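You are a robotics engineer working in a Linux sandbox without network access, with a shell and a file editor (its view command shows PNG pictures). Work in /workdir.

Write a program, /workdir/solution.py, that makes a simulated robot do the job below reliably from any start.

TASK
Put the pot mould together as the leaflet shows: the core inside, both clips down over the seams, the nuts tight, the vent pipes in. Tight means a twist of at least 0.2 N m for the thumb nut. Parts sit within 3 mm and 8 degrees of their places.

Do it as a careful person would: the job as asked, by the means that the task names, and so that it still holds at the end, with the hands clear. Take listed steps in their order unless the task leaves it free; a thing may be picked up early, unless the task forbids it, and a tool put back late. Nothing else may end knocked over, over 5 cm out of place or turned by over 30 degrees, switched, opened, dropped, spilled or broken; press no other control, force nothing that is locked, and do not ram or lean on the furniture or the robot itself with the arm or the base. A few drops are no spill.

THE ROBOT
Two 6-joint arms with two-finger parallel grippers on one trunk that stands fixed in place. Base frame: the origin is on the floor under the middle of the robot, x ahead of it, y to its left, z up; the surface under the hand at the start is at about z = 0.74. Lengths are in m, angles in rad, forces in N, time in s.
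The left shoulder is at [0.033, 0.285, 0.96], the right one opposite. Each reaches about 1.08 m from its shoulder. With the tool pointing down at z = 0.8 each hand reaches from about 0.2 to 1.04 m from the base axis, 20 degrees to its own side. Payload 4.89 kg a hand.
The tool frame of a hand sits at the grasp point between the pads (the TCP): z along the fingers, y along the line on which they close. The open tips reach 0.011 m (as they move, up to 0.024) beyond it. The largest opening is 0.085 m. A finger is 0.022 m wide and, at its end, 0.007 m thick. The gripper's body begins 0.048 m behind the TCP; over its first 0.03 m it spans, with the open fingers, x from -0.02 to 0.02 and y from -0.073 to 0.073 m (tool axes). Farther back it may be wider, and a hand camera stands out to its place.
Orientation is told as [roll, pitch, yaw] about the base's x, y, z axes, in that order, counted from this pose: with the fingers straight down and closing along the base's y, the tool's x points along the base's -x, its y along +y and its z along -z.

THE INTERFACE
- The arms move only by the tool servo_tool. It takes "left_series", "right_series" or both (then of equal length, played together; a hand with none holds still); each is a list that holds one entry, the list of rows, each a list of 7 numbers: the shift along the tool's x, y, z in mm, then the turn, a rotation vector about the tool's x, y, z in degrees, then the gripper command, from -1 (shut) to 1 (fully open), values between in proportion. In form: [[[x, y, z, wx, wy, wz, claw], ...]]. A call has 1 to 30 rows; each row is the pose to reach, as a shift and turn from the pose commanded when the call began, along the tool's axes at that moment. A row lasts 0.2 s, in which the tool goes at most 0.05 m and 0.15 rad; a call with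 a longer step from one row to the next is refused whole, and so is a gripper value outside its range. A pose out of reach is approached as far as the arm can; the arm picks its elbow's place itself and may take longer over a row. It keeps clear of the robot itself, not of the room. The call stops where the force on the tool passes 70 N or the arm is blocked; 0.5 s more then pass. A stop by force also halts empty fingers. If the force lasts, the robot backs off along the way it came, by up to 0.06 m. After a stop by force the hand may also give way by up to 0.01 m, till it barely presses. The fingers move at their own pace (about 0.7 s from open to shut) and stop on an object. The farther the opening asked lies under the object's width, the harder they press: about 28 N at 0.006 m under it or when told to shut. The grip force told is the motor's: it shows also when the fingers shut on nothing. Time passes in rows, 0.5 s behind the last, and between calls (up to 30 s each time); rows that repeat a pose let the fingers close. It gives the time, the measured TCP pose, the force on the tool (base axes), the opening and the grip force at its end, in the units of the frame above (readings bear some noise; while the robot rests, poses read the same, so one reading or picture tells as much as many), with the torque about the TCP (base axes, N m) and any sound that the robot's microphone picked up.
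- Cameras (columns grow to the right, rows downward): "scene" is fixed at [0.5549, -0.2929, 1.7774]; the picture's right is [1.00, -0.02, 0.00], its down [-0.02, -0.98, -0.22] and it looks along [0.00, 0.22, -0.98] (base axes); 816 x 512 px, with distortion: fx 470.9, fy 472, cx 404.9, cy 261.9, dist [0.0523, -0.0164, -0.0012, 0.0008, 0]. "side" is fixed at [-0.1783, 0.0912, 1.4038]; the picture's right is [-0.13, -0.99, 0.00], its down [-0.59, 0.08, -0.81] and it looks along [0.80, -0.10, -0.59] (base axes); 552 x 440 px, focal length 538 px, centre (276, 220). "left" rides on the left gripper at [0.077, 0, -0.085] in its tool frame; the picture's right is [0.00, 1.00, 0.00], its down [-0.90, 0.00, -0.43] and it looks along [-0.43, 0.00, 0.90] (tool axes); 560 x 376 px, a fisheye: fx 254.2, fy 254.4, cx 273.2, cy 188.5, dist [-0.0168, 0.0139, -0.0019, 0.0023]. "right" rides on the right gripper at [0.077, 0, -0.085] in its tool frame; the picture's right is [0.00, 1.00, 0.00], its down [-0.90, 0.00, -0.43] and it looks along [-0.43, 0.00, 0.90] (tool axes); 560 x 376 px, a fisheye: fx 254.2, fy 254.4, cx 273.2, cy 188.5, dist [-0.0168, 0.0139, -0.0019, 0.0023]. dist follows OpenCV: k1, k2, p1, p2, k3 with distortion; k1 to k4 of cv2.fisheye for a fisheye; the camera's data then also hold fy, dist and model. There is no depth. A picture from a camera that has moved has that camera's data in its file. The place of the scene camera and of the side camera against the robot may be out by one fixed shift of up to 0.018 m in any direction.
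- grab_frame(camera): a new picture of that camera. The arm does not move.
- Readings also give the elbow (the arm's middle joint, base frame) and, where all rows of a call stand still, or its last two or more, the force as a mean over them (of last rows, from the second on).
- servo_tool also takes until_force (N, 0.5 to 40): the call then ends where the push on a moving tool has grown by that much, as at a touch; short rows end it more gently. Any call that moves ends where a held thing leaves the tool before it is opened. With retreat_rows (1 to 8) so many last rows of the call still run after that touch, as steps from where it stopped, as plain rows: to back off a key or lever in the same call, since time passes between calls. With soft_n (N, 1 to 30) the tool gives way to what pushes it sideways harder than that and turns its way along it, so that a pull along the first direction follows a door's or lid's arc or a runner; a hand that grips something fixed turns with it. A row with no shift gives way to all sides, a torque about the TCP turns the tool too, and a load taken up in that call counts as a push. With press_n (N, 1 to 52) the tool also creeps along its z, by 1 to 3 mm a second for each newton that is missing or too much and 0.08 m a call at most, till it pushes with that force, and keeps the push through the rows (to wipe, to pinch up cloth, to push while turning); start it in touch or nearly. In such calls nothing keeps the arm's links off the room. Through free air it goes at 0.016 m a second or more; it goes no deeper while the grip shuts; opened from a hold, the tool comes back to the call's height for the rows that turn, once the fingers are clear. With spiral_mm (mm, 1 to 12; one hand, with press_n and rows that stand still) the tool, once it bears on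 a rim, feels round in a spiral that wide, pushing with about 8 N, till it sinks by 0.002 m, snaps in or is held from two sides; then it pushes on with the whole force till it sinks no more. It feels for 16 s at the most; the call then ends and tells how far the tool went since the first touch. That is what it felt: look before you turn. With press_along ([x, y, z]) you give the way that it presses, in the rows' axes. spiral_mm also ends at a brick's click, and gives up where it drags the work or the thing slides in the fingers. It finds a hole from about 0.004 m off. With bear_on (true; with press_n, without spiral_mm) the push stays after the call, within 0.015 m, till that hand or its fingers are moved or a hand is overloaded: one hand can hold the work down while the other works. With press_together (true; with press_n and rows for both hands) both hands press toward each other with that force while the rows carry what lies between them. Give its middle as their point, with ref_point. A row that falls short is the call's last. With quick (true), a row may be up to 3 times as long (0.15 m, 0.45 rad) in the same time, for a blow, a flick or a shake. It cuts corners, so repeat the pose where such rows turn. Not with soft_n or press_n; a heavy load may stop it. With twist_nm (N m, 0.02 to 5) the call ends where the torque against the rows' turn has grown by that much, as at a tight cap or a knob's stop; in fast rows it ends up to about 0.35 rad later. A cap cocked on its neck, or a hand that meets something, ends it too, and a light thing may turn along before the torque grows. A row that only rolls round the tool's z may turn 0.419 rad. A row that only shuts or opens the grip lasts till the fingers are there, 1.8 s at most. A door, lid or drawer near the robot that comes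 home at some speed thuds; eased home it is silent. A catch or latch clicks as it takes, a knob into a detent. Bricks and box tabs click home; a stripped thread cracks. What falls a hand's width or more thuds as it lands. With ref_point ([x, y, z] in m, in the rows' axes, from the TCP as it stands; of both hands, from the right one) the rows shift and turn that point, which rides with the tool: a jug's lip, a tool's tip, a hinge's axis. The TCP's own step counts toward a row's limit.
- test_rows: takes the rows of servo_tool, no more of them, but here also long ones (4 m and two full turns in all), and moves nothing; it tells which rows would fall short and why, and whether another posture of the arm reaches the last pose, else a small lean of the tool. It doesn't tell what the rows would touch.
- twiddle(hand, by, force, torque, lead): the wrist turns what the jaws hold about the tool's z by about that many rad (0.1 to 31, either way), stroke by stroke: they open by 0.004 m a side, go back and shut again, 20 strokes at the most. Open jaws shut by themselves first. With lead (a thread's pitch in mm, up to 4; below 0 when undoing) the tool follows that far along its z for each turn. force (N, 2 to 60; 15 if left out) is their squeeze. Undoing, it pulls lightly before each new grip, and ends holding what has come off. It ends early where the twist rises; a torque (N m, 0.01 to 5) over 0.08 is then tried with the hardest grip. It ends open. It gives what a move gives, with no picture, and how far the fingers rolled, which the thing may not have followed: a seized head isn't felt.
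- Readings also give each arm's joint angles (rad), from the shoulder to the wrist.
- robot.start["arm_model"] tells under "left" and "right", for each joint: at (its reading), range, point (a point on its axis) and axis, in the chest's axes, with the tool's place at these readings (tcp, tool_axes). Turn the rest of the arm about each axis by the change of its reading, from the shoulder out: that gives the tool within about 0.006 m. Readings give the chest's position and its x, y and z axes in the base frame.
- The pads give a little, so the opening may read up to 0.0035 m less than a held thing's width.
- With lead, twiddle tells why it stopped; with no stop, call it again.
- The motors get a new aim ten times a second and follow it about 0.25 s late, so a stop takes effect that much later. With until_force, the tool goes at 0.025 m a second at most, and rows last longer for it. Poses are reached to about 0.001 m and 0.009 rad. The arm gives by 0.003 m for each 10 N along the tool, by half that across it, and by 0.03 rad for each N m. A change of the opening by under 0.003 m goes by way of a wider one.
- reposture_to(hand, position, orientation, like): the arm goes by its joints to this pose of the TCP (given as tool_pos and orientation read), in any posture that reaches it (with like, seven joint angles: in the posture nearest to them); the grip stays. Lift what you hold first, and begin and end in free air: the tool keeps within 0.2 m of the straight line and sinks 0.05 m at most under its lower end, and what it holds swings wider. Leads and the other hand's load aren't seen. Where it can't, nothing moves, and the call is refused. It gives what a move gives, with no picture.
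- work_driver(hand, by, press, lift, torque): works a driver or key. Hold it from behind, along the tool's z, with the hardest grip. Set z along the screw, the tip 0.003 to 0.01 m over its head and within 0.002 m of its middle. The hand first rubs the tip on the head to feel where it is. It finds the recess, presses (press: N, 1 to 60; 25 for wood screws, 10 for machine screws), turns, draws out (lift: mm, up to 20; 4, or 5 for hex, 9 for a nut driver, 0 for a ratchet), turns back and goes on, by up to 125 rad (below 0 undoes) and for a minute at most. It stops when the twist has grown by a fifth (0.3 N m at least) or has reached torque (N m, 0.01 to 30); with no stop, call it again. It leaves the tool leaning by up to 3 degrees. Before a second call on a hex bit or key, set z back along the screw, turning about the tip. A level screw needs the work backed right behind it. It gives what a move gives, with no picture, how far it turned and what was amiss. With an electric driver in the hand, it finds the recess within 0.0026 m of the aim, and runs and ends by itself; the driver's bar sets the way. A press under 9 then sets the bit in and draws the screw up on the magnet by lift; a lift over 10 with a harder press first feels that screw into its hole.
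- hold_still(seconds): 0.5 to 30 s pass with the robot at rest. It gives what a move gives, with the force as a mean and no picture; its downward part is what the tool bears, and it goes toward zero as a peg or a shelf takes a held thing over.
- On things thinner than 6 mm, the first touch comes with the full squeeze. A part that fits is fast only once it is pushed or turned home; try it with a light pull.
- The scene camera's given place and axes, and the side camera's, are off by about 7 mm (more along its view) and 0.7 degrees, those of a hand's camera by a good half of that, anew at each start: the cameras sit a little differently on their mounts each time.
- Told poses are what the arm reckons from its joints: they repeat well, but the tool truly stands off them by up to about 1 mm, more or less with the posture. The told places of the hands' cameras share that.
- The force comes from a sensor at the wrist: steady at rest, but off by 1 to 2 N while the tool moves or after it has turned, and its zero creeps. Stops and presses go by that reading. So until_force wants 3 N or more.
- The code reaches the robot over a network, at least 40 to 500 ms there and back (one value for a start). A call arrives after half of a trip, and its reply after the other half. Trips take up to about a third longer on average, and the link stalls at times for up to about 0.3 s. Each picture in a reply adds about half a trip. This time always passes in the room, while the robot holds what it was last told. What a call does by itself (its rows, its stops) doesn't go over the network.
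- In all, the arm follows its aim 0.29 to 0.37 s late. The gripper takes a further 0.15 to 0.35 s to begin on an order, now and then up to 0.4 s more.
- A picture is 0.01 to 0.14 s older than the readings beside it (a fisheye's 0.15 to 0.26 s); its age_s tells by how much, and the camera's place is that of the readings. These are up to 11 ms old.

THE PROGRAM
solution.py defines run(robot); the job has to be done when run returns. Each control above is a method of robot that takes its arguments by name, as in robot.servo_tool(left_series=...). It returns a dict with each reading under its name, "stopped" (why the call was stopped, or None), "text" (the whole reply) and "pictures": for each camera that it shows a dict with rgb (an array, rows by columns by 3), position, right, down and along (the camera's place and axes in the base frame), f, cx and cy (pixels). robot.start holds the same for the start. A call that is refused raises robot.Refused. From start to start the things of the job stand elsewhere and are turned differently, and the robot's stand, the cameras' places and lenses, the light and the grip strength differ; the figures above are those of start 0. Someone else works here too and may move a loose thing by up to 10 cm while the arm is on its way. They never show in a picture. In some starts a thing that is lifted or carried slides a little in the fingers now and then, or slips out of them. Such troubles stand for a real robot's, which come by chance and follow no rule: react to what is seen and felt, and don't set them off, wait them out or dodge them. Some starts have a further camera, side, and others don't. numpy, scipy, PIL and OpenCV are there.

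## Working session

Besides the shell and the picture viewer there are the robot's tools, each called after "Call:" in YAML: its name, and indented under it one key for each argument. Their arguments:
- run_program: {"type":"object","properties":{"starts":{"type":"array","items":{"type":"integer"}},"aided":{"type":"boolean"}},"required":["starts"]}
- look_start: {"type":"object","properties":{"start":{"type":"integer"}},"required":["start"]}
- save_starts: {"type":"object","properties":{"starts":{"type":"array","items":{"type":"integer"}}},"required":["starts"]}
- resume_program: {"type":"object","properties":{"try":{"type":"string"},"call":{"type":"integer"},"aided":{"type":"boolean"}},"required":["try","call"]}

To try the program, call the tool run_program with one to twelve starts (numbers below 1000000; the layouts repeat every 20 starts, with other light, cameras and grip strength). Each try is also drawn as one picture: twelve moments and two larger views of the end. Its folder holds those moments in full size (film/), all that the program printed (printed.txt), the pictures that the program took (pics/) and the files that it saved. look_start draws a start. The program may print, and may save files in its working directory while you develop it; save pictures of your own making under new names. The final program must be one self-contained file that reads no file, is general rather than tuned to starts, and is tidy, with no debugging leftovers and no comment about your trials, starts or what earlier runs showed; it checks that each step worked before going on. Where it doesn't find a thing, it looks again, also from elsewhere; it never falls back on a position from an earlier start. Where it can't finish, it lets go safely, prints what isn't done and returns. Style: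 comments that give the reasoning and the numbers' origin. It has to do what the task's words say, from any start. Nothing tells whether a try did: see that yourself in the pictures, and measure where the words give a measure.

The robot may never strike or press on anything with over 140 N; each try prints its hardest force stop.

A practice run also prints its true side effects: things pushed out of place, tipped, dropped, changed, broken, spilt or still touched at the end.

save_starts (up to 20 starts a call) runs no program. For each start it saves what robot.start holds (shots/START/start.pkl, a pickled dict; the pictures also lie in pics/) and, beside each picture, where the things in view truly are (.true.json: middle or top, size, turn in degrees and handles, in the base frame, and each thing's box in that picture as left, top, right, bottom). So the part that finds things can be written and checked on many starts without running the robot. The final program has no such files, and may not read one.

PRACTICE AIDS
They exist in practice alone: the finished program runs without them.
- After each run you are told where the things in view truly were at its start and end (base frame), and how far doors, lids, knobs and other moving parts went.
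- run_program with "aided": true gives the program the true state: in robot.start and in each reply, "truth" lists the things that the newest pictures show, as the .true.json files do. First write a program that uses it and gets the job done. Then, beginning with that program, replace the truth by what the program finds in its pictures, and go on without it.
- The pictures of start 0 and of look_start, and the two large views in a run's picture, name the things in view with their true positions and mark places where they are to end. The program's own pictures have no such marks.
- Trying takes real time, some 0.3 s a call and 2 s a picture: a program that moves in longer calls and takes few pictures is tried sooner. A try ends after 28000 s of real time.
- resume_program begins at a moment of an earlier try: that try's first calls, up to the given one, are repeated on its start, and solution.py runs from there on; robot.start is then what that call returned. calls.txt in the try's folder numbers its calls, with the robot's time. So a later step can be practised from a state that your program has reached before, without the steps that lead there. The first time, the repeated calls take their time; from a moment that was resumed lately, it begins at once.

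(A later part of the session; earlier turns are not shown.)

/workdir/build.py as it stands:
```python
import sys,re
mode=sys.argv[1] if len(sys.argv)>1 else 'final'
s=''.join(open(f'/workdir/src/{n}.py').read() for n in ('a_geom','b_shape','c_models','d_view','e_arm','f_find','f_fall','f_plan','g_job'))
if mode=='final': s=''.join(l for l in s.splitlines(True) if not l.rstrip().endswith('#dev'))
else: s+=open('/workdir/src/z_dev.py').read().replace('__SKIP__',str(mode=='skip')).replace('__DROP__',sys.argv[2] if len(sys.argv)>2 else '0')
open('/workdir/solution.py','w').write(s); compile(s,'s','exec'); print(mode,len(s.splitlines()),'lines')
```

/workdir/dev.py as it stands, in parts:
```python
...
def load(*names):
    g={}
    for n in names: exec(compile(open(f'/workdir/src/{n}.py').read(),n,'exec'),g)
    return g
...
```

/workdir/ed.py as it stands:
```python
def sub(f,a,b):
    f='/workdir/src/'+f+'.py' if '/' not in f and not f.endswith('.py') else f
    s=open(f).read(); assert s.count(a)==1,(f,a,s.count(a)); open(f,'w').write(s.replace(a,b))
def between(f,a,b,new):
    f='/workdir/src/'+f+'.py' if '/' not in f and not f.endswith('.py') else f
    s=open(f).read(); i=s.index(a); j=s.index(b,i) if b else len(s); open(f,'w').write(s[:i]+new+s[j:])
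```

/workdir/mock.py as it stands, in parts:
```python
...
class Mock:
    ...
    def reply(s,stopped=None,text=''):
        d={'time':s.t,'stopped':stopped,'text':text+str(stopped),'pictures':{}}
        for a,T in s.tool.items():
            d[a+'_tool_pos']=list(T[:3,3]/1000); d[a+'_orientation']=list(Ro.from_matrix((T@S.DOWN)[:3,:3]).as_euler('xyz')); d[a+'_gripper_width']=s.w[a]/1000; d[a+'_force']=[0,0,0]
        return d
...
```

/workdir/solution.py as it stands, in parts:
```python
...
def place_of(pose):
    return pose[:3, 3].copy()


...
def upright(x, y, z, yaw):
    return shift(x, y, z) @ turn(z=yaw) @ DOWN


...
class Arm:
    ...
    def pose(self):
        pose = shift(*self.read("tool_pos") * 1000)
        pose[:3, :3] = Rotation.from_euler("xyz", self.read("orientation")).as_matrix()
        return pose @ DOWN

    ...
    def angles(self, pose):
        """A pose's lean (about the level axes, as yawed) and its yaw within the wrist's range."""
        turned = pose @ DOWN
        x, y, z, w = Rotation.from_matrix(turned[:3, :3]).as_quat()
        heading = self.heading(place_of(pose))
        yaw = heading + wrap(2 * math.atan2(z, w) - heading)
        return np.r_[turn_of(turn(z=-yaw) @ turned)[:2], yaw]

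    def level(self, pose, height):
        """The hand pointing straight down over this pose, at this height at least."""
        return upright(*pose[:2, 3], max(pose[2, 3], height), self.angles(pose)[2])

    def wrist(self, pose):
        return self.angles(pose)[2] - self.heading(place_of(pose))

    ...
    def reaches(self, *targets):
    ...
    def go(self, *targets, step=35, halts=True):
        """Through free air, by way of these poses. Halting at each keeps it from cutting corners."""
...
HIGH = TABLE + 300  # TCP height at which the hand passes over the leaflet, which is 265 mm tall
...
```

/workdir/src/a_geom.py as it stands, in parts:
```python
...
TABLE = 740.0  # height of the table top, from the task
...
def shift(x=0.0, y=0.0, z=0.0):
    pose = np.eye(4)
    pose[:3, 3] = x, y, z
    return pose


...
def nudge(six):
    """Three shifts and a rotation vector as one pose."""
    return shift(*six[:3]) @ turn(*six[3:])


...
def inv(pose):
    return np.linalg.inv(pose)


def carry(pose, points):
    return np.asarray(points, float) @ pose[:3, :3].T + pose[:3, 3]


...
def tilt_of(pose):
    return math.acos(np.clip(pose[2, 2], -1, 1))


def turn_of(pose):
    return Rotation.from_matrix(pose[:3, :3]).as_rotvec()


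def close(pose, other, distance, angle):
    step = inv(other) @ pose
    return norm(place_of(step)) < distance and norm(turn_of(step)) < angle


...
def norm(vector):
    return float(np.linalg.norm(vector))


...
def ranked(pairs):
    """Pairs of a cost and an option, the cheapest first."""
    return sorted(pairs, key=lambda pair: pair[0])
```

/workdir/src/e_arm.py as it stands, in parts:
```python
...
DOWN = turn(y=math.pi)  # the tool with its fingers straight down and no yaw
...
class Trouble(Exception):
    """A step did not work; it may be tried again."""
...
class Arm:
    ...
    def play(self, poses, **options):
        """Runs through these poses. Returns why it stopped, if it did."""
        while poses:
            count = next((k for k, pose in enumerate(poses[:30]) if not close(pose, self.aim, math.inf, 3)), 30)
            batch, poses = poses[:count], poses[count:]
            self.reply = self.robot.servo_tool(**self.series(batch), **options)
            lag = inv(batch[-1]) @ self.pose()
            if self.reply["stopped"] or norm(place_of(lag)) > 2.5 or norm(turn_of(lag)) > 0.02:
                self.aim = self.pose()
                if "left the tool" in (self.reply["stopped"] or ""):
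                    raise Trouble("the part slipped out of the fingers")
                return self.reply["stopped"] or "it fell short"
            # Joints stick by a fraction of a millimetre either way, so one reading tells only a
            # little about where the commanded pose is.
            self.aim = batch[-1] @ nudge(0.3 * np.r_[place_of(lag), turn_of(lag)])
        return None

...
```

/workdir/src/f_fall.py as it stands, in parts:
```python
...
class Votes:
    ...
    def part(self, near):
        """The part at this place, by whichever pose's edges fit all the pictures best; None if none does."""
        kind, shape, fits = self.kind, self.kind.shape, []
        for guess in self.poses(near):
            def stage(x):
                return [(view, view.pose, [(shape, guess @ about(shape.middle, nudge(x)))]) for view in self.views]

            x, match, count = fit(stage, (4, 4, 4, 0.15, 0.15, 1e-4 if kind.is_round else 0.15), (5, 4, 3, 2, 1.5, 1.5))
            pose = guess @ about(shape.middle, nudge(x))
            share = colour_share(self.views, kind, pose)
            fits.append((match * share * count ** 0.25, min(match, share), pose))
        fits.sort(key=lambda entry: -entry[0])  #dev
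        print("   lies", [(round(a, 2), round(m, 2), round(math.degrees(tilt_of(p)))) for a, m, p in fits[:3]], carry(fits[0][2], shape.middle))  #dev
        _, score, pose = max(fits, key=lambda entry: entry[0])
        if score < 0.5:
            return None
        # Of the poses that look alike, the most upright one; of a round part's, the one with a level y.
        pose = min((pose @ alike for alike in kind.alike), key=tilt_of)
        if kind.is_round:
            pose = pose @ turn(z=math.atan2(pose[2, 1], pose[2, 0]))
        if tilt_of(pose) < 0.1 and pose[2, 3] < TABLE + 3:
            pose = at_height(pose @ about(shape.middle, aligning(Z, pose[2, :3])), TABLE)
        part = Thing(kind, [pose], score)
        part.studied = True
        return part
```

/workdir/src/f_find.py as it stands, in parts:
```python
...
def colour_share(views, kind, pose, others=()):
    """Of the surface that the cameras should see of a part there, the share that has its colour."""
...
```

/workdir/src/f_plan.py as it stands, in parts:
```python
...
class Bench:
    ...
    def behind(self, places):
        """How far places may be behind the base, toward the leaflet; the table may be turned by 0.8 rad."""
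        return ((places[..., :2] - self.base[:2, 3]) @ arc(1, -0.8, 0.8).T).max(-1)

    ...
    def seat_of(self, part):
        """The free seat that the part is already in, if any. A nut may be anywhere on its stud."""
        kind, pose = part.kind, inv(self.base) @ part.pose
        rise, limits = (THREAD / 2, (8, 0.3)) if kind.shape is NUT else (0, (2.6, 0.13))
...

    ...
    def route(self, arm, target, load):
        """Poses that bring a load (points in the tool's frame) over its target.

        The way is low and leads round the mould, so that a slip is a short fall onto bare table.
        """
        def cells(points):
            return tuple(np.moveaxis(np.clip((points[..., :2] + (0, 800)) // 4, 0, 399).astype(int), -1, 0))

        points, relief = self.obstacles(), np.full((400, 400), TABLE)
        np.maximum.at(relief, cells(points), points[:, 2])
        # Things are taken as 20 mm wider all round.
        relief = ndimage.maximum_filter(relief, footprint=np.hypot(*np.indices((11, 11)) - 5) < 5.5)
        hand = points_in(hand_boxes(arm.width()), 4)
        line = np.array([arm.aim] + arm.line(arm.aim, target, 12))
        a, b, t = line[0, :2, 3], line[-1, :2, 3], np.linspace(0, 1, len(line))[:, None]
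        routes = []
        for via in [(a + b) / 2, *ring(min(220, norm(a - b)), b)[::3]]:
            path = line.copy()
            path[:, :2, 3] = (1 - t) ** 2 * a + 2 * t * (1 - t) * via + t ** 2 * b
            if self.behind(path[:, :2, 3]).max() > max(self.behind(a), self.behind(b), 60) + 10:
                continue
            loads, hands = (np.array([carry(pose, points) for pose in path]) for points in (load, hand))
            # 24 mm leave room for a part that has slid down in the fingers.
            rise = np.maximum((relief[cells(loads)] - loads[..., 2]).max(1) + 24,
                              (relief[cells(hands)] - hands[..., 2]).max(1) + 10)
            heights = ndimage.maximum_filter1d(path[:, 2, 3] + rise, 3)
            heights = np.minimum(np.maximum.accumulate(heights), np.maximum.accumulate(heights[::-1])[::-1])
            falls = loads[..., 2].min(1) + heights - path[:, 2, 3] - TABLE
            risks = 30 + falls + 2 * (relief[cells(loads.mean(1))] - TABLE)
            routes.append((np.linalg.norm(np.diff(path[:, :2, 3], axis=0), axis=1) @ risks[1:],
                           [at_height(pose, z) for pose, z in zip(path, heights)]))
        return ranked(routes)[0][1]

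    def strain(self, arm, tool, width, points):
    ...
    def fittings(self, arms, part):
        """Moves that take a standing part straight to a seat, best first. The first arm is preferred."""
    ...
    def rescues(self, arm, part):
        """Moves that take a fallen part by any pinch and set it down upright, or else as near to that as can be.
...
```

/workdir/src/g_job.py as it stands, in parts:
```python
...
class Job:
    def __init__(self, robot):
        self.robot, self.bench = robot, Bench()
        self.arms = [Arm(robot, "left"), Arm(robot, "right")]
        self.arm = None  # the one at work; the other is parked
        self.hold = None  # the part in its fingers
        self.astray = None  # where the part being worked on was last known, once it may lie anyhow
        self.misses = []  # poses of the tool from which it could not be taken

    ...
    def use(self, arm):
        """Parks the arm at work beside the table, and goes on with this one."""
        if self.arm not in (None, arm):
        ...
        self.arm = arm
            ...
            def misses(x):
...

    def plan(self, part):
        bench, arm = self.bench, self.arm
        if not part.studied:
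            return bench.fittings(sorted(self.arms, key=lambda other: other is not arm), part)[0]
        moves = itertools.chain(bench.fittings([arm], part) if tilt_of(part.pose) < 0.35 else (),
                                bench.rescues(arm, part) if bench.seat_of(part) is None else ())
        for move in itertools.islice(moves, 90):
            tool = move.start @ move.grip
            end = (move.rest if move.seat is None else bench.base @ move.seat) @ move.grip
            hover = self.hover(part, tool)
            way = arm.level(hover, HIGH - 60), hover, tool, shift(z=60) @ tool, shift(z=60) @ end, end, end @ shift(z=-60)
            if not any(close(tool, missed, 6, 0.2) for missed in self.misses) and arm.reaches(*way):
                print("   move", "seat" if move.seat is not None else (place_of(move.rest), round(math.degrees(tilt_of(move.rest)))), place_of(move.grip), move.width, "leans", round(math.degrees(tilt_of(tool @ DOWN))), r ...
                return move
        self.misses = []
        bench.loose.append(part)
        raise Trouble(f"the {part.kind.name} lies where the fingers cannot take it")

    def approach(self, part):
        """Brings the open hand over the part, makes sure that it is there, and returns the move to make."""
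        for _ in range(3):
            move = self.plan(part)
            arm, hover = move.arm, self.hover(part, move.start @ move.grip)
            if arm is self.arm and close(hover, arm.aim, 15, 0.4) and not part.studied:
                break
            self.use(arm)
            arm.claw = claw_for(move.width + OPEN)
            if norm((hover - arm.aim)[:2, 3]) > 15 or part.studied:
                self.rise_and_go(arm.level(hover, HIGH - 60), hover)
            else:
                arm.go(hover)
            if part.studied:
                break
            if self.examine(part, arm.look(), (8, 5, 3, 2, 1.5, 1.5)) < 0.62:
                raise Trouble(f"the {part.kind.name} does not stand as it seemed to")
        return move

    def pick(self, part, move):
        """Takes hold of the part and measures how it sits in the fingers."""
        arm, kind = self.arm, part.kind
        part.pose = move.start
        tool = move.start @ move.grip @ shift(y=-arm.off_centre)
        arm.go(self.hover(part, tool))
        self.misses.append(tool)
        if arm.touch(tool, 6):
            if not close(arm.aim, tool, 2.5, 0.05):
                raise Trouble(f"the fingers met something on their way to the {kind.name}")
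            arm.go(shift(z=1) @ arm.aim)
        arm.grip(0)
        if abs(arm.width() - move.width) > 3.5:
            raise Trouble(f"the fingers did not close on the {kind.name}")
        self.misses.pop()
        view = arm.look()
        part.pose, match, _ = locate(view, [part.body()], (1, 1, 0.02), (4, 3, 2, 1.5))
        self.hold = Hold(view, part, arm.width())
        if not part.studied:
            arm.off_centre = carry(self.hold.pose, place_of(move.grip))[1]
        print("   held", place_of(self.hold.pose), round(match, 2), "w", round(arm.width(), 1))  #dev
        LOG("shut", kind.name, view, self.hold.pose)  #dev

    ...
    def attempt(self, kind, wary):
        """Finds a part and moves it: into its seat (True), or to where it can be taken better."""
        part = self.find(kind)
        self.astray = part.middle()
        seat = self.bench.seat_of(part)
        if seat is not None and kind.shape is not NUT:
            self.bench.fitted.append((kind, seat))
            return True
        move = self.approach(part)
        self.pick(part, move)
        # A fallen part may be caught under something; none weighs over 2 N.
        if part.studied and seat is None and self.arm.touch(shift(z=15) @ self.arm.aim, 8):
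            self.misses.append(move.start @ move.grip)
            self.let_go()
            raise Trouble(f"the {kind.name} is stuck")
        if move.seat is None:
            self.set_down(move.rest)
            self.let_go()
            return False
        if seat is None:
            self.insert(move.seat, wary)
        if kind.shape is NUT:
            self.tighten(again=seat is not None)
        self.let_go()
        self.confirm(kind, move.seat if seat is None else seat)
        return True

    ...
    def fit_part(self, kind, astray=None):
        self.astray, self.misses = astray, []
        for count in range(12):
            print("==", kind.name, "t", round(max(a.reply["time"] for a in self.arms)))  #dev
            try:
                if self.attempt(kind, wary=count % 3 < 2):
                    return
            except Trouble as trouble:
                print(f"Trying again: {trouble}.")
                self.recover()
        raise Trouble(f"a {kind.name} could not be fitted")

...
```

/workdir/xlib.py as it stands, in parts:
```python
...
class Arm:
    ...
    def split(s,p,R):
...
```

```bash
cd /workdir && grep -n -B6 -A3 "short \[" runs/013_start66/dev.txt | cut -c1-250; grep -c . runs/013_start67/calls.txt; grep -h "short \[" runs/0*/dev.txt | cut -c1-200 | sed 's/row [0-9]*//g; s/short by.*//' | sort | uniq -c; cat mock.py | head -80
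```

```text
657
     12    short ["right hand out of reach, approached as far as the arm can:  (: the arm would meet the robot's body; 
"""Kinematic stand-in for the robot: flat-shaded pictures, simple grasping and contact. For logic tests only."""
import sys,pickle,math,numpy as np,cv2,importlib.util,os
sys.path.insert(0,'/workdir'); import data
spec=importlib.util.spec_from_file_location('S','/workdir/solution.py'); S=importlib.util.module_from_spec(spec); spec.loader.exec_module(S)
from scipy.spatial.transform import Rotation as Ro
shift,turn,inv,carry=S.shift,S.turn,S.inv,S.carry
COL={'core':(225,70,105),'half':(45,140,120),'clip':(215,90,25),'plate':(90,120,205),'nut':(200,160,45),'pipe':(30,28,26),'rack':(205,170,110),'base':(150,145,140)}
KIND={k.name:k for k in (*S.STEPS,S.PIPE_RACK)}
NAME={'mould core':'core','mould half':'half','seam clip':'clip','pouring plate':'plate','thumb nut':'nut','vent pipe':'pipe','pipe rack':'rack','mould base':'base'}
class Refused(Exception): pass
class B:
    def __init__(s,name,pose): s.name,s.pose=name,pose; s.shape=S.BASE if name=='base' else KIND[name].shape
class Mock:
    Refused=Refused
    def __init__(s,n,events=None):
        s.st=pickle.load(open(f'/workdir/shots/{n%20}/start.pkl','rb')); s.rng=np.random.default_rng(n); s.t=0; s.events=events or (lambda m,w:None); s.n=0; s.hits=[]
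        s.bodies=[]
        for t in data.truths(data.layout(n)):
            if t['name'] in NAME:
                nm=NAME[t['name']]; p=shift(t['centre'][0]*1000,t['centre'][1]*1000,t['foot_top_z'][0]*1000)@turn(z=math.radians(t['yaw']))
                s.bodies.append(B(nm,p@shift(-36) if nm=='half' else p))
        pipes=[b for b in s.bodies if b.name=='pipe']; s.bodies=[b for b in s.bodies if b.name!='rack']
        d=pipes[0].pose[:2,3]-pipes[1].pose[:2,3]; s.bodies.append(B('rack',shift(*(pipes[0].pose[:2,3]+pipes[1].pose[:2,3])/2,740)@turn(z=math.atan2(d[1],d[0]))))
        s.start=s.st; s.tool={};s.lens={};s.w={};s.held={};s.mount={}
        for a in ('left','right'):
            A=S.Arm(s,a); s.tool[a]=A.aim; s.lens[a]=A.lens_on_tool; s.w[a]=85; s.held[a]=None; s.mount[a]=S.nudge(s.rng.normal(size=6)*[2,2,2,.005,.005,.005])
        s.rays={}
    def base(s): return [b for b in s.bodies if b.name=='base'][0]
    def reply(s,stopped=None,text=''):
        d={'time':s.t,'stopped':stopped,'text':text+str(stopped),'pictures':{}}
        for a,T in s.tool.items():
            d[a+'_tool_pos']=list(T[:3,3]/1000); d[a+'_orientation']=list(Ro.from_matrix((T@S.DOWN)[:3,:3]).as_euler('xyz')); d[a+'_gripper_width']=s.w[a]/1000; d[a+'_force']=[0,0,0]
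        return d
    def depth(s,b,pose):
        """how deep a body at this pose sticks in things"""
        pts=carry(pose,np.vstack([b.shape.skin,b.shape.corners]))
        if pts[:,2].min()<739.7: return 'table'
        for o in s.bodies:
            if o is b or np.linalg.norm(carry(o.pose,o.shape.middle)-carry(pose,b.shape.middle))>o.shape.radius+b.shape.radius: continue
            if o.name=='rack' and b.name=='pipe':
                q=carry(inv(o.pose),pts[pts[:,2].argmin()])
                if q[2]>11.7 and min(np.hypot(q[0]-28,q[1]),np.hypot(q[0]+28,q[1]))<6: continue
            if o.name=='base' and b.name=='core' and np.linalg.norm((o.pose-pose)[:2,3])<3 and pose[2,2]>.99 and pose[2,3]>757.7: continue
            if o.name=='base' and b.name=='nut' and pose[2,2]>.99 and not getattr(b,'on',0):
                q=carry(inv(o.pose),pose[:3,3])
                if np.hypot(abs(q[0])-60,q[1])<2:
                    if q[2]<78.7: return 'thread'
                    continue
            if o.shape.holds(carry(inv(o.pose),pts)).sum()>3 or b.shape.holds(carry(inv(pose)@o.pose,np.vstack([o.shape.corners,o.shape.skin]))).sum()>25: return o.name
    def bump(s,a,T):
        bx=S.hand_boxes(s.w[a]); c=np.array([[b[i,0],b[j,1],b[k,2]] for b in bx for i in (0,1) for j in (0,1) for k in (0,1)])
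        if carry(T,c)[:,2].min()<739.5: return 'table'
        for o in s.bodies:
            if s.held[a] and o is s.held[a][0] or np.linalg.norm(o.pose[:3,3]-T[:3,3])>300: continue
            p=carry(inv(T)@o.pose,o.shape.skin)
            if ((p>bx[:,0,None]+1)&(p<bx[:,1,None]-1)).all(2).any(): return o.name
    def settle(s,b):
        k=KIND[b.name]; up=b.pose[2,:3]
        ds=S.unit(np.array([*(-a[2,:3] for a in k.alike),(0,0,1),*k.downs],float))
        e=min(abs(math.acos(d[2])-math.acos(np.clip(-up[2],-1,1))) if k.is_round else np.linalg.norm(d+up) for d in ds)
        if e>0.25: print('   MOCK: let go askew',b.name,round(e,2))
        if b.name=='plate' and 0.2<up[2]<0.95:
            m=carry(b.pose,b.shape.middle); b.pose=shift(z=5)@S.about(m,S.aligning(b.pose[:3,2],S.Z))@b.pose
        z=b.pose[2,3]
        while not s.depth(b,shift(z=-.3)@b.pose): b.pose=shift(z=-.3)@b.pose
        if z-b.pose[2,3]>4: print('   MOCK: fell',b.name,round(z-b.pose[2,3]))
    def fingers(s,a,claw):
        w=(claw+1)*42.5; T=s.tool[a]
        if s.held[a]:
            if w>s.w[a]+1: b=s.held[a][0]; s.held[a]=None; s.w[a]=w; s.settle(b)
            return
        if w<s.w[a]-.5:
            for b in s.bodies:
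                p=carry(inv(T)@b.pose,np.vstack([b.shape.edges[:,:3],b.shape.skin])); p=p[(abs(p[:,0])<11)&(p[:,2]<S.tip_reach(40))&(p[:,2]>-14)&(abs(p[:,1])<s.w[a]/2+1)]
                if len(p)>5 and np.ptp(p[:,1])>w:
                    b.pose=shift(*(-T[:3,1]*(p[:,1].max()+p[:,1].min())/2))@b.pose; s.w[a]=np.ptp(p[:,1])-.3; s.held[a]=(b,inv(T)@b.pose); s.t+=.7; s.events(s,'grip'); return
        s.w[a]=w
    def move(s,a,T):
        A=s.tool[a]; d=inv(A)@T; six=np.r_[d[:3,3],S.turn_of(d)]; low=min(A[2,3],T[2,3])<900
        n=int(max(np.linalg.norm(six[:3])/(0.4 if np.linalg.norm(six[:3])<6 else 4),np.linalg.norm(six[3:])/.03)*low)+1
```

View /workdir/runs/013_start67/film.png

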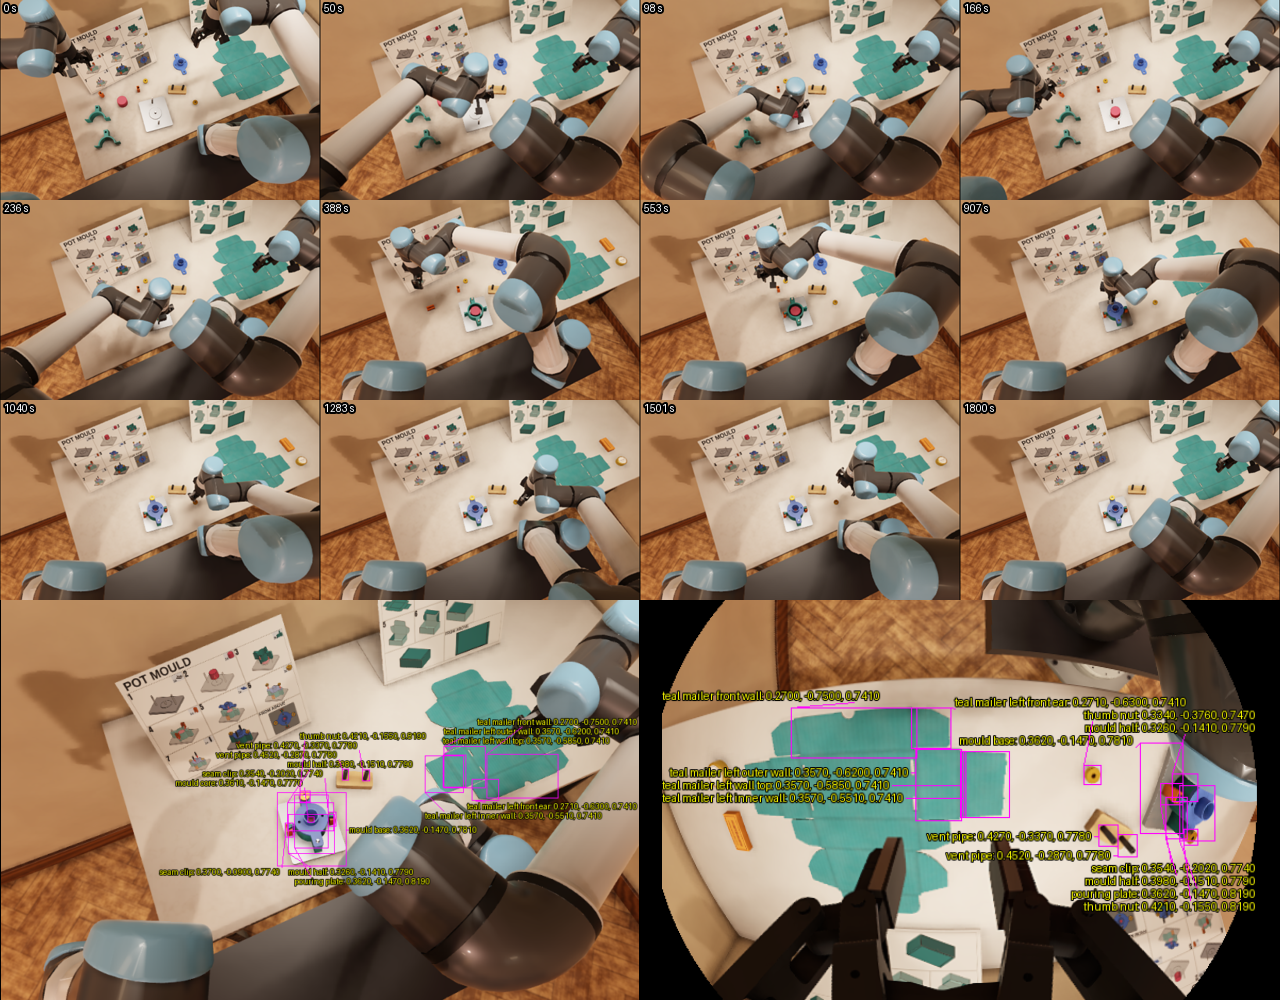

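```bash
cd /workdir && awk '$2>590 && $2<615' runs/013_start66/calls.txt; grep -n -B8 -A3 "left hand did not" runs/013_start66/dev.txt | cut -c1-200; cat src/x_survey.py; sed -n 1,30p src/x_exp.py
```

```text
270 590.4 s servo_tool
271 594.6 s servo_tool
272 595.9 s servo_tool
273 597.6 s servo_tool
274 599.2 s servo_tool
275 600.3 s servo_tool
276 600.4 s grab_frame
277 607.6 s servo_tool
278 609.1 s servo_tool
279 609.2 s grab_frame
111-   held [-0.2  0.5 32.1] 0.87 w 21.6
112-   in hand [-0.1 -0.  -0.2] -0.5 0.84
113-   base [-1.2  0.5] 0.69 1700
114-   down [ 0.2 -0.2 -0.2]
115-   press [ 0.4 -0.3 -0.2]
116-   base [-0.3  0.5] 0.57 1635
117-   after [ 0.4 -0.6 -0.3  0. ] 0.66 0.71
118-== plate t 600
119:Trying again: the left hand did not arrive: it fell short.
120-== plate t 608
121-   high base 0.82 2027
122-   examine [ 825.2 -257.1  755. ] [0.82, 0.82, 0.42, 0.41] 0.96
import pickle,time
def run(robot):
    t0=time.time()
    L,R=Arm(robot,'left'),Arm(robot,'right')
    log=[];truth=list(robot.start['truth'])
    def snap(n,a=None):
        d=robot.grab_frame(camera=n); truth.extend(d['truth'])
        log.append((n,d['pictures'][n],a.pose() if a else None))
    for a in (L,R):
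        a.go(upright(*a.aim[:2,3],1050,0),upright(620,a.side*230,1050,0)); snap(a.name,a)
        a.go(upright(380,a.side*230,1050,0)); snap(a.name,a)
        a.go(upright(280,a.side*600,1050,0))
    snap('scene')
    if 'side' in robot.start['pictures']: snap('side')
    pickle.dump((log,truth,{k:v for k,v in robot.start.items() if k!='truth'}),open('log.pkl','wb'))
    print(os.popen('date').read(),time.time()-t0)
import os
import pickle
from scipy.optimize import least_squares
np.set_printoptions(precision=2,suppress=True,linewidth=160)
def flat(pose,x): return shift(x[0],x[1])@pose@turn(z=x[2])
def locate(view,shape,pose,others=(),spread=(3,3,.04),reaches=(8,5,3,2,1.5,1.5)):
    cam=view.pose; keep=view.screens; view.screens=keep+list(others)
    x,q,n=fit(lambda x:[(view,cam,[(shape,flat(pose,x))])],spread,reaches); view.screens=keep
    return flat(pose,x),q,n
def calibrate(arm,base):
    c=place_of(base); views=[]; poses=[]
    h=arm.heading(c)
    for yaw,z,back in ((-1.9,900,10),(-0.6,860,0),(0.6,960,-20),(1.9,870,10)):
        arm.go(upright(c[0],c[1],z,h+yaw)@shift(-back))
        v=arm.look(); p,q,n=locate(v,BASE,base,spread=(8,8,.05),reaches=(14,12,10,7,5,3,2)); views.append(v); poses.append(p)
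        print('cal view',place_of(p)-c,round(q,2))
    pts=BASE.corners[::7]
    def miss(x): return np.concatenate([(v.lens(carry(inv(v.told@nudge(x[:6]))@flat(base,x[6:]),pts))-v.pixels(carry(p,pts))).ravel() for v,p in zip(views,poses)]+[x[:6]/[4,4,4,.006,.006,.006]*5])
    x=least_squares(miss,np.zeros(9),x_scale=[1,1,1,.01,.01,.01,1,1,.01]).x
    M=nudge(x[:6]); B=flat(base,x[6:])
    x,q,n=fit(lambda x:[(v,v.told@M@nudge(x[:6]),[(BASE,flat(B,x[6:]))]) for v in views],[3,3,4,.006,.006,.006,2,2,.02],(6,5,4,3,2,2,1.5,1.5))
    arm.mount=M@nudge(x[:6]); print('mount',place_of(arm.mount),turn_of(arm.mount)*1000,q)
    return flat(B,x[6:])
def say(arm,tag):
    d=arm.reply
    print('  ',tag,'pos',place_of(arm.pose()),'F',d[arm.name+'_force'],'T',d[arm.name+'_ft_torque'],'w',arm.width(),'|',[l for l in d['text'].split('\n') if not l.startswith(('left_','right_','chest','time','left joints','right joints','stops so'))])
LOG=[]
def run(robot):
    L,R=Arm(robot,'left'),Arm(robot,'right')
    T={}
    for t in robot.start['truth']:
```

```bash
cd /workdir && python3 build.py final && cat >> solution.py <<'EOF'


def run(robot):
    np.set_printoptions(precision=1, suppress=True, linewidth=200, legacy="1.25")
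    class Spy:
        start, Refused = dict(robot.start), robot.Refused
        def __getattr__(self, name):
            def call(**k):
                d = getattr(robot, name)(**k)
                if name == "servo_tool": print(name, d["left_tool_pos"], d["left_orientation"], d["left_joint angles"], [l[:200] for l in d["text"].split("\n") if not l.startswith(("left_", "right_", "chest", "time"))])
                return d
            return call
    import pickle
    spy = Spy()
    st = pickle.load(open("/workdir/shots/6/start.pkl", "rb")) if False else None
    L = Arm.__new__(Arm); L.robot, L.name, L.side, L.reply = spy, "left", 1, robot.start; L.aim = L.pose(); L.claw = 1.0; L.root = np.array([33, 285.])
    print(place_of(L.aim), L.angles(L.aim), L.wrist(L.aim))
    try:
        L.go(L.level(L.aim, HIGH), upright(280, 600, HIGH, 0))
    except Trouble as t: print(t)
    # map of the limit toward the body
    R = Arm.__new__(Arm); R.robot, R.name, R.side, R.reply = robot, "right", -1, robot.start; R.aim = R.pose(); R.claw = 1.0; R.root = np.array([33, -285.])
    R.go(upright(450, -285, 950, 0))
    for z in (770, 850, 980, 1040):
        for yaw in (0, 1.57, -1.57, 2.3):
            row = []
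            for y in (-500, -400, -300, -200, -100, 0, 100):
                lo, hi = 140, 460
                for _ in range(5):
                    x = (lo + hi) / 2
                    mid = upright(450, y, z, 0); 
                    t = upright(x, y, z, yaw)
                    if abs(R.wrist(t)) > 2.9: lo = hi = -1; break
                    if R.reaches(mid, upright(450, y, z, yaw), t): hi = x
                    else: lo = x
                row.append(int(hi))
            print(z, yaw, row)
EOF
```

```text
final 1650 lines
```

Call:
resume_program:
  try: "013_start66"
  call: 276
  aided: true

```text
start 66: the program ran to its end; ended at 648 s after 493 calls; force stops 0; side effects: none; picture: runs/014_start66/film.png
truly, at the start (base frame, m): mould base middle [0.687, -0.054, 0.781], turned 22.0 degrees; mould core middle [0.856, 0.15, 0.759], turned -94.0 degrees; mould half middle [0.672, 0.195, 0.765], turned 127.0 degrees; seam clip middle [0.578, 0.077, 0.76], turned -179.0 degrees; mould half middle [0.828, 0.265, 0.765], turned -81.0 degrees; seam clip middle [0.537, 0.033, 0.76], turned 80.0 degrees; pouring plate middle [0.826, -0.26, 0.755], turned -75.0 degrees; vent pipe middle [0.629, -0.22, 0.778], turned 94.0 degrees; vent pipe middle [0.633, -0.276, 0.778], turned 94.0 degrees; thumb nut middle [0.851, -0.053, 0.747], turned -33.0 degrees; thumb nut middle [0.543, -0.101, 0.747], turned 5.0 degrees; pipe rack middle [0.631, -0.248, 0.75], turned -86.0 degrees; teal mailer left inner wall middle [0.657, -0.501, 0.741], turned to 0.0 degrees (shut 90.0, open 0.0); teal mailer left wall top middle [0.657, -0.535, 0.741], turned to 0.0 degrees (shut 90.0, open 0.0)
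truly, at the end (base frame, m): mould base middle [0.687, -0.054, 0.781], turned 22.0 degrees; mould core middle [0.688, -0.054, 0.777], turned -89.0 degrees; mould half middle [0.653, -0.067, 0.779], turned -158.0 degrees; seam clip middle [0.707, -0.106, 0.774], turned -158.0 degrees; mould half middle [0.72, -0.04, 0.779], turned 21.0 degrees; seam clip middle [0.666, -0.001, 0.774], turned 21.0 degrees; pouring plate middle [0.826, -0.26, 0.755], turned -75.0 degrees; vent pipe middle [0.629, -0.22, 0.778], turned 94.0 degrees; vent pipe middle [0.633, -0.276, 0.778], turned 94.0 degrees; thumb nut middle [0.851, -0.053, 0.747], turned -33.0 degrees; thumb nut middle [0.543, -0.101, 0.747], turned 5.0 degrees; pipe rack middle [0.631, -0.248, 0.75], turned -86.0 degrees; teal mailer left inner wall middle [0.657, -0.501, 0.741], turned to 0.0 degrees (shut 90.0, open 0.0); teal mailer left front ear middle [0.57, -0.58, 0.741], turned to -0.0 degrees (shut 90.0, open 0.0); teal mailer left wall top middle [0.657, -0.535, 0.741], turned to 0.0 degrees (shut 90.0, open 0.0); teal mailer left outer wall middle [0.657, -0.57, 0.741], turned to 0.0 degrees (shut 90.0, open 0.0)
truly, parts that move: teal mailer left inner wall turns from 90 (shut) to 0 (open) degrees: 0 at the start, 0 to 0 on the way, 0 at the end; teal mailer left wall top turns from 90 (shut) to 0 (open) degrees: 0 at the start, 0 to 0 on the way, 0 at the end; teal mailer left front ear turns from 90 (shut) to 0 (open) degrees: -0 at the start, -0 to -0 on the way, -0 at the end; teal mailer front wall turns from 90 (shut) to 0 (open) degrees: 0 at the start, 0 to 0 on the way, 0 at the end; teal mailer left outer wall turns from 90 (shut) to 0 (open) degrees: 0 at the start, 0 to 0 on the way, 0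 at the end
[ 706.8 -105.8  846.2] [ 0.  -0.  -1.2] -0.8330065759745726
servo_tool [0.3008, 0.5713, 1.0414] [0.003, 0.0, -0.057] [-1.051, -0.602, 0.0, 2.243, 1.644, 1.573, -1.108] ["left joints allow a turn about the tool's z of: [1.92, -4.014]"]
the left hand did not arrive: it fell short
770 0 [320, 330, 310, 220, 180, 180, 180]
770 1.57 [320, 330, 310, 230, 230, 230, 230]
770 -1.57 [320, 330, 310, 230, 230, 230, 230]
770 2.3 [-1, -1, 310, 220, 210, 210, 210]
850 0 [270, 290, 260, 150, 150, 150, 150]
850 1.57 [-1, 290, 250, 150, 150, 150, 150]
850 -1.57 [270, 290, 250, 150, 150, 150, 150]
850 2.3 [-1, -1, -1, 150, 150, 150, 150]
980 0 [250, 240, 180, 150, 150, 150, 200]
980 1.57 [-1, 250, 220, 150, 150, 150, 200]
980 -1.57 [250, 250, 220, 150, 150, 150, 200]
980 2.3 [-1, -1, -1, 150, 150, 150, 200]
1040 0 [250, 220, 150, 150, 150, 150, 210]
1040 1.57 [-1, -1, -1, 150, 150, 150, 210]
1040 -1.57 [250, 210, 180, 150, 150, 150, 210]
1040 2.3 [-1, -1, -1, 150, 150, 150, 210]
```

```bash
cd /workdir && cat ed.py && python3 - <<'EOF'
from ed import *
sub('e_arm','''            lag = inv(batch[-1]) @ self.pose()
            if self.reply["stopped"] or norm(place_of(lag)) > 2.5 or norm(turn_of(lag)) > 0.02:''','''            lag = inv(batch[-1]) @ self.pose()
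            slack = 4 if poses else 1  # in mid-way the arm has not settled when a call returns
            if self.reply["stopped"] or not close(lag, np.eye(4), 2.5 * slack, 0.02 * slack):''')
sub('e_arm','''            self.aim = batch[-1] @ nudge(0.3 * np.r_[place_of(lag), turn_of(lag)])''','''            self.aim = batch[-1] @ nudge((0 if poses else 0.3) * np.r_[place_of(lag), turn_of(lag)])''')
sub('f_plan','''        The way is low and leads round the mould, so that a slip is a short fall onto bare table.
''','''        The way is low and leads round the mould, so that a slip is a short fall onto bare table.
        It swings out neither toward the leaflet nor toward the table's near edge.
''')
sub('f_plan','''            if self.behind(path[:, :2, 3]).max() > max(self.behind(a), self.behind(b), 60) + 10:
                continue''','''            if (self.behind(path[:, :2, 3]).max() > max(self.behind(a), self.behind(b), 60) + 10
                    or path[:, 0, 3].min() < min(a[0], b[0], 380) - 10):
                continue''')
sub('f_plan','''        return ranked(routes)[0][1]
''','''        routes = [path for _, path in ranked(routes)]
        return next((path for path in routes if arm.reaches(*path[::-(len(path) // 7 + 1)][::-1])), routes[0])
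''')
sub('f_fall','''            share = colour_share(self.views, kind, pose)
''','''            # The table would hide a sunken end just as well as the part's own body hides a raised one.
            sunk = TABLE - carry(pose, shape.corners)[:, 2].min()
            share = colour_share(self.views, kind, pose) * (sunk < 6)
''')
sub('g_job','''        self.misses = []  # poses of the tool from which it could not be taken''','''        self.tried = []  # poses of the tool from which it has been taken, or was to be''')
between('g_job','    def plan(self, part):','    def approach(self, part):','''    def plan(self, part):
        """The best move for a part. A fallen one may lie where only the other arm can take it."""
        bench, arms = self.bench, sorted(self.arms, key=lambda other: other is not self.arm)
        if not part.studied:
            return bench.fittings(arms, part)[0]
        for arm in arms:
            self.use(arm)
            moves = itertools.chain(bench.fittings([arm], part) if tilt_of(part.pose) < 0.35 else (),
                                    bench.rescues(arm, part) if bench.seat_of(part) is None else ())
            for move in itertools.islice(moves, 90):
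                tool = move.start @ move.grip
                end = (move.rest if move.seat is None else bench.base @ move.seat) @ move.grip
                hover, lift = self.hover(part, tool), shift(z=60)
                way = arm.level(hover, HIGH - 60), hover, tool, lift @ tool, lift @ end, end, end @ shift(z=-60)
                if sum(close(tool, other, 6, 0.2) for other in self.tried) < 2 and arm.reaches(*way):
                    print("   move", arm.name, "seat" if move.seat is not None else (place_of(move.rest), round(math.degrees(tilt_of(move.rest)))), place_of(move.grip), move.width, "leans", round(math.degrees(tilt_of(tool @ DOWN))), round(math.degrees(tilt_of(end @ DOWN))))  #dev
                    return move
        self.tried = []
        bench.loose.append(part)
        raise Trouble(f"the {part.kind.name} lies where the fingers cannot take it")

''')
sub('g_job','''        self.misses.append(tool)
''','''        self.tried.append(tool)
''')
sub('g_job','''        self.misses.pop()
''','')
sub('g_job','''            self.misses.append(move.start @ move.grip)
''','')
sub('g_job','''        self.astray, self.misses = astray, []''','''        self.astray, self.tried = astray, []''')
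EOF
grep -n "misses" src/g_job.py; sed -n '/def plan/,/def approach/p' src/g_job.py | cut -c1-150
```

```text
def sub(f,a,b):
    f='/workdir/src/'+f+'.py' if '/' not in f and not f.endswith('.py') else f
    s=open(f).read(); assert s.count(a)==1,(f,a,s.count(a)); open(f,'w').write(s.replace(a,b))
def between(f,a,b,new):
    f='/workdir/src/'+f+'.py' if '/' not in f and not f.endswith('.py') else f
    s=open(f).read(); i=s.index(a); j=s.index(b,i) if b else len(s); open(f,'w').write(s[:i]+new+s[j:])
131:            def misses(x):
137:            x = least_squares(misses, np.zeros(9), x_scale=(1, 1, 1, 0.01, 0.01, 0.01, 1, 1, 0.01)).x
    def plan(self, part):
        """The best move for a part. A fallen one may lie where only the other arm can take it."""
        bench, arms = self.bench, sorted(self.arms, key=lambda other: other is not self.arm)
        if not part.studied:
            return bench.fittings(arms, part)[0]
        for arm in arms:
            self.use(arm)
            moves = itertools.chain(bench.fittings([arm], part) if tilt_of(part.pose) < 0.35 else (),
                                    bench.rescues(arm, part) if bench.seat_of(part) is None else ())
            for move in itertools.islice(moves, 90):
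                tool = move.start @ move.grip
                end = (move.rest if move.seat is None else bench.base @ move.seat) @ move.grip
                hover, lift = self.hover(part, tool), shift(z=60)
                way = arm.level(hover, HIGH - 60), hover, tool, lift @ tool, lift @ end, end, end @ shift(z=-60)
                if sum(close(tool, other, 6, 0.2) for other in self.tried) < 2 and arm.reaches(*way):
                    print("   move", arm.name, "seat" if move.seat is not None else (place_of(move.rest), round(math.degrees(tilt_of(move.rest)))), pl
                    return move
        self.tried = []
        bench.loose.append(part)
        raise Trouble(f"the {part.kind.name} lies where the fingers cannot take it")

    def approach(self, part):
```

```bash
cd /workdir && python3 build.py skip 0.4 && timeout 400 python3 mock.py 7 2>&1 | tail -2
```

```text
skip 1728 lines
   audit 1.0
MOCK t 757 crashes [] [('core', (0, 0, 18), 1.0), ('half', (0, 0, 14), 1.0), ('clip', (0, -57, 14), 1.0), ('half', (0, 0, 14), 1.0), ('clip', (0, 57, 14), 1.0), ('plate', (0, 0, 64), 1.0), ('pipe', (0, -30, 64), 1.0), ('pipe', (0, 30, 64), 1.0), ('nut', (60, 0, 79), 1.0), ('nut', (-60, 0, 79), 1.0)]
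```

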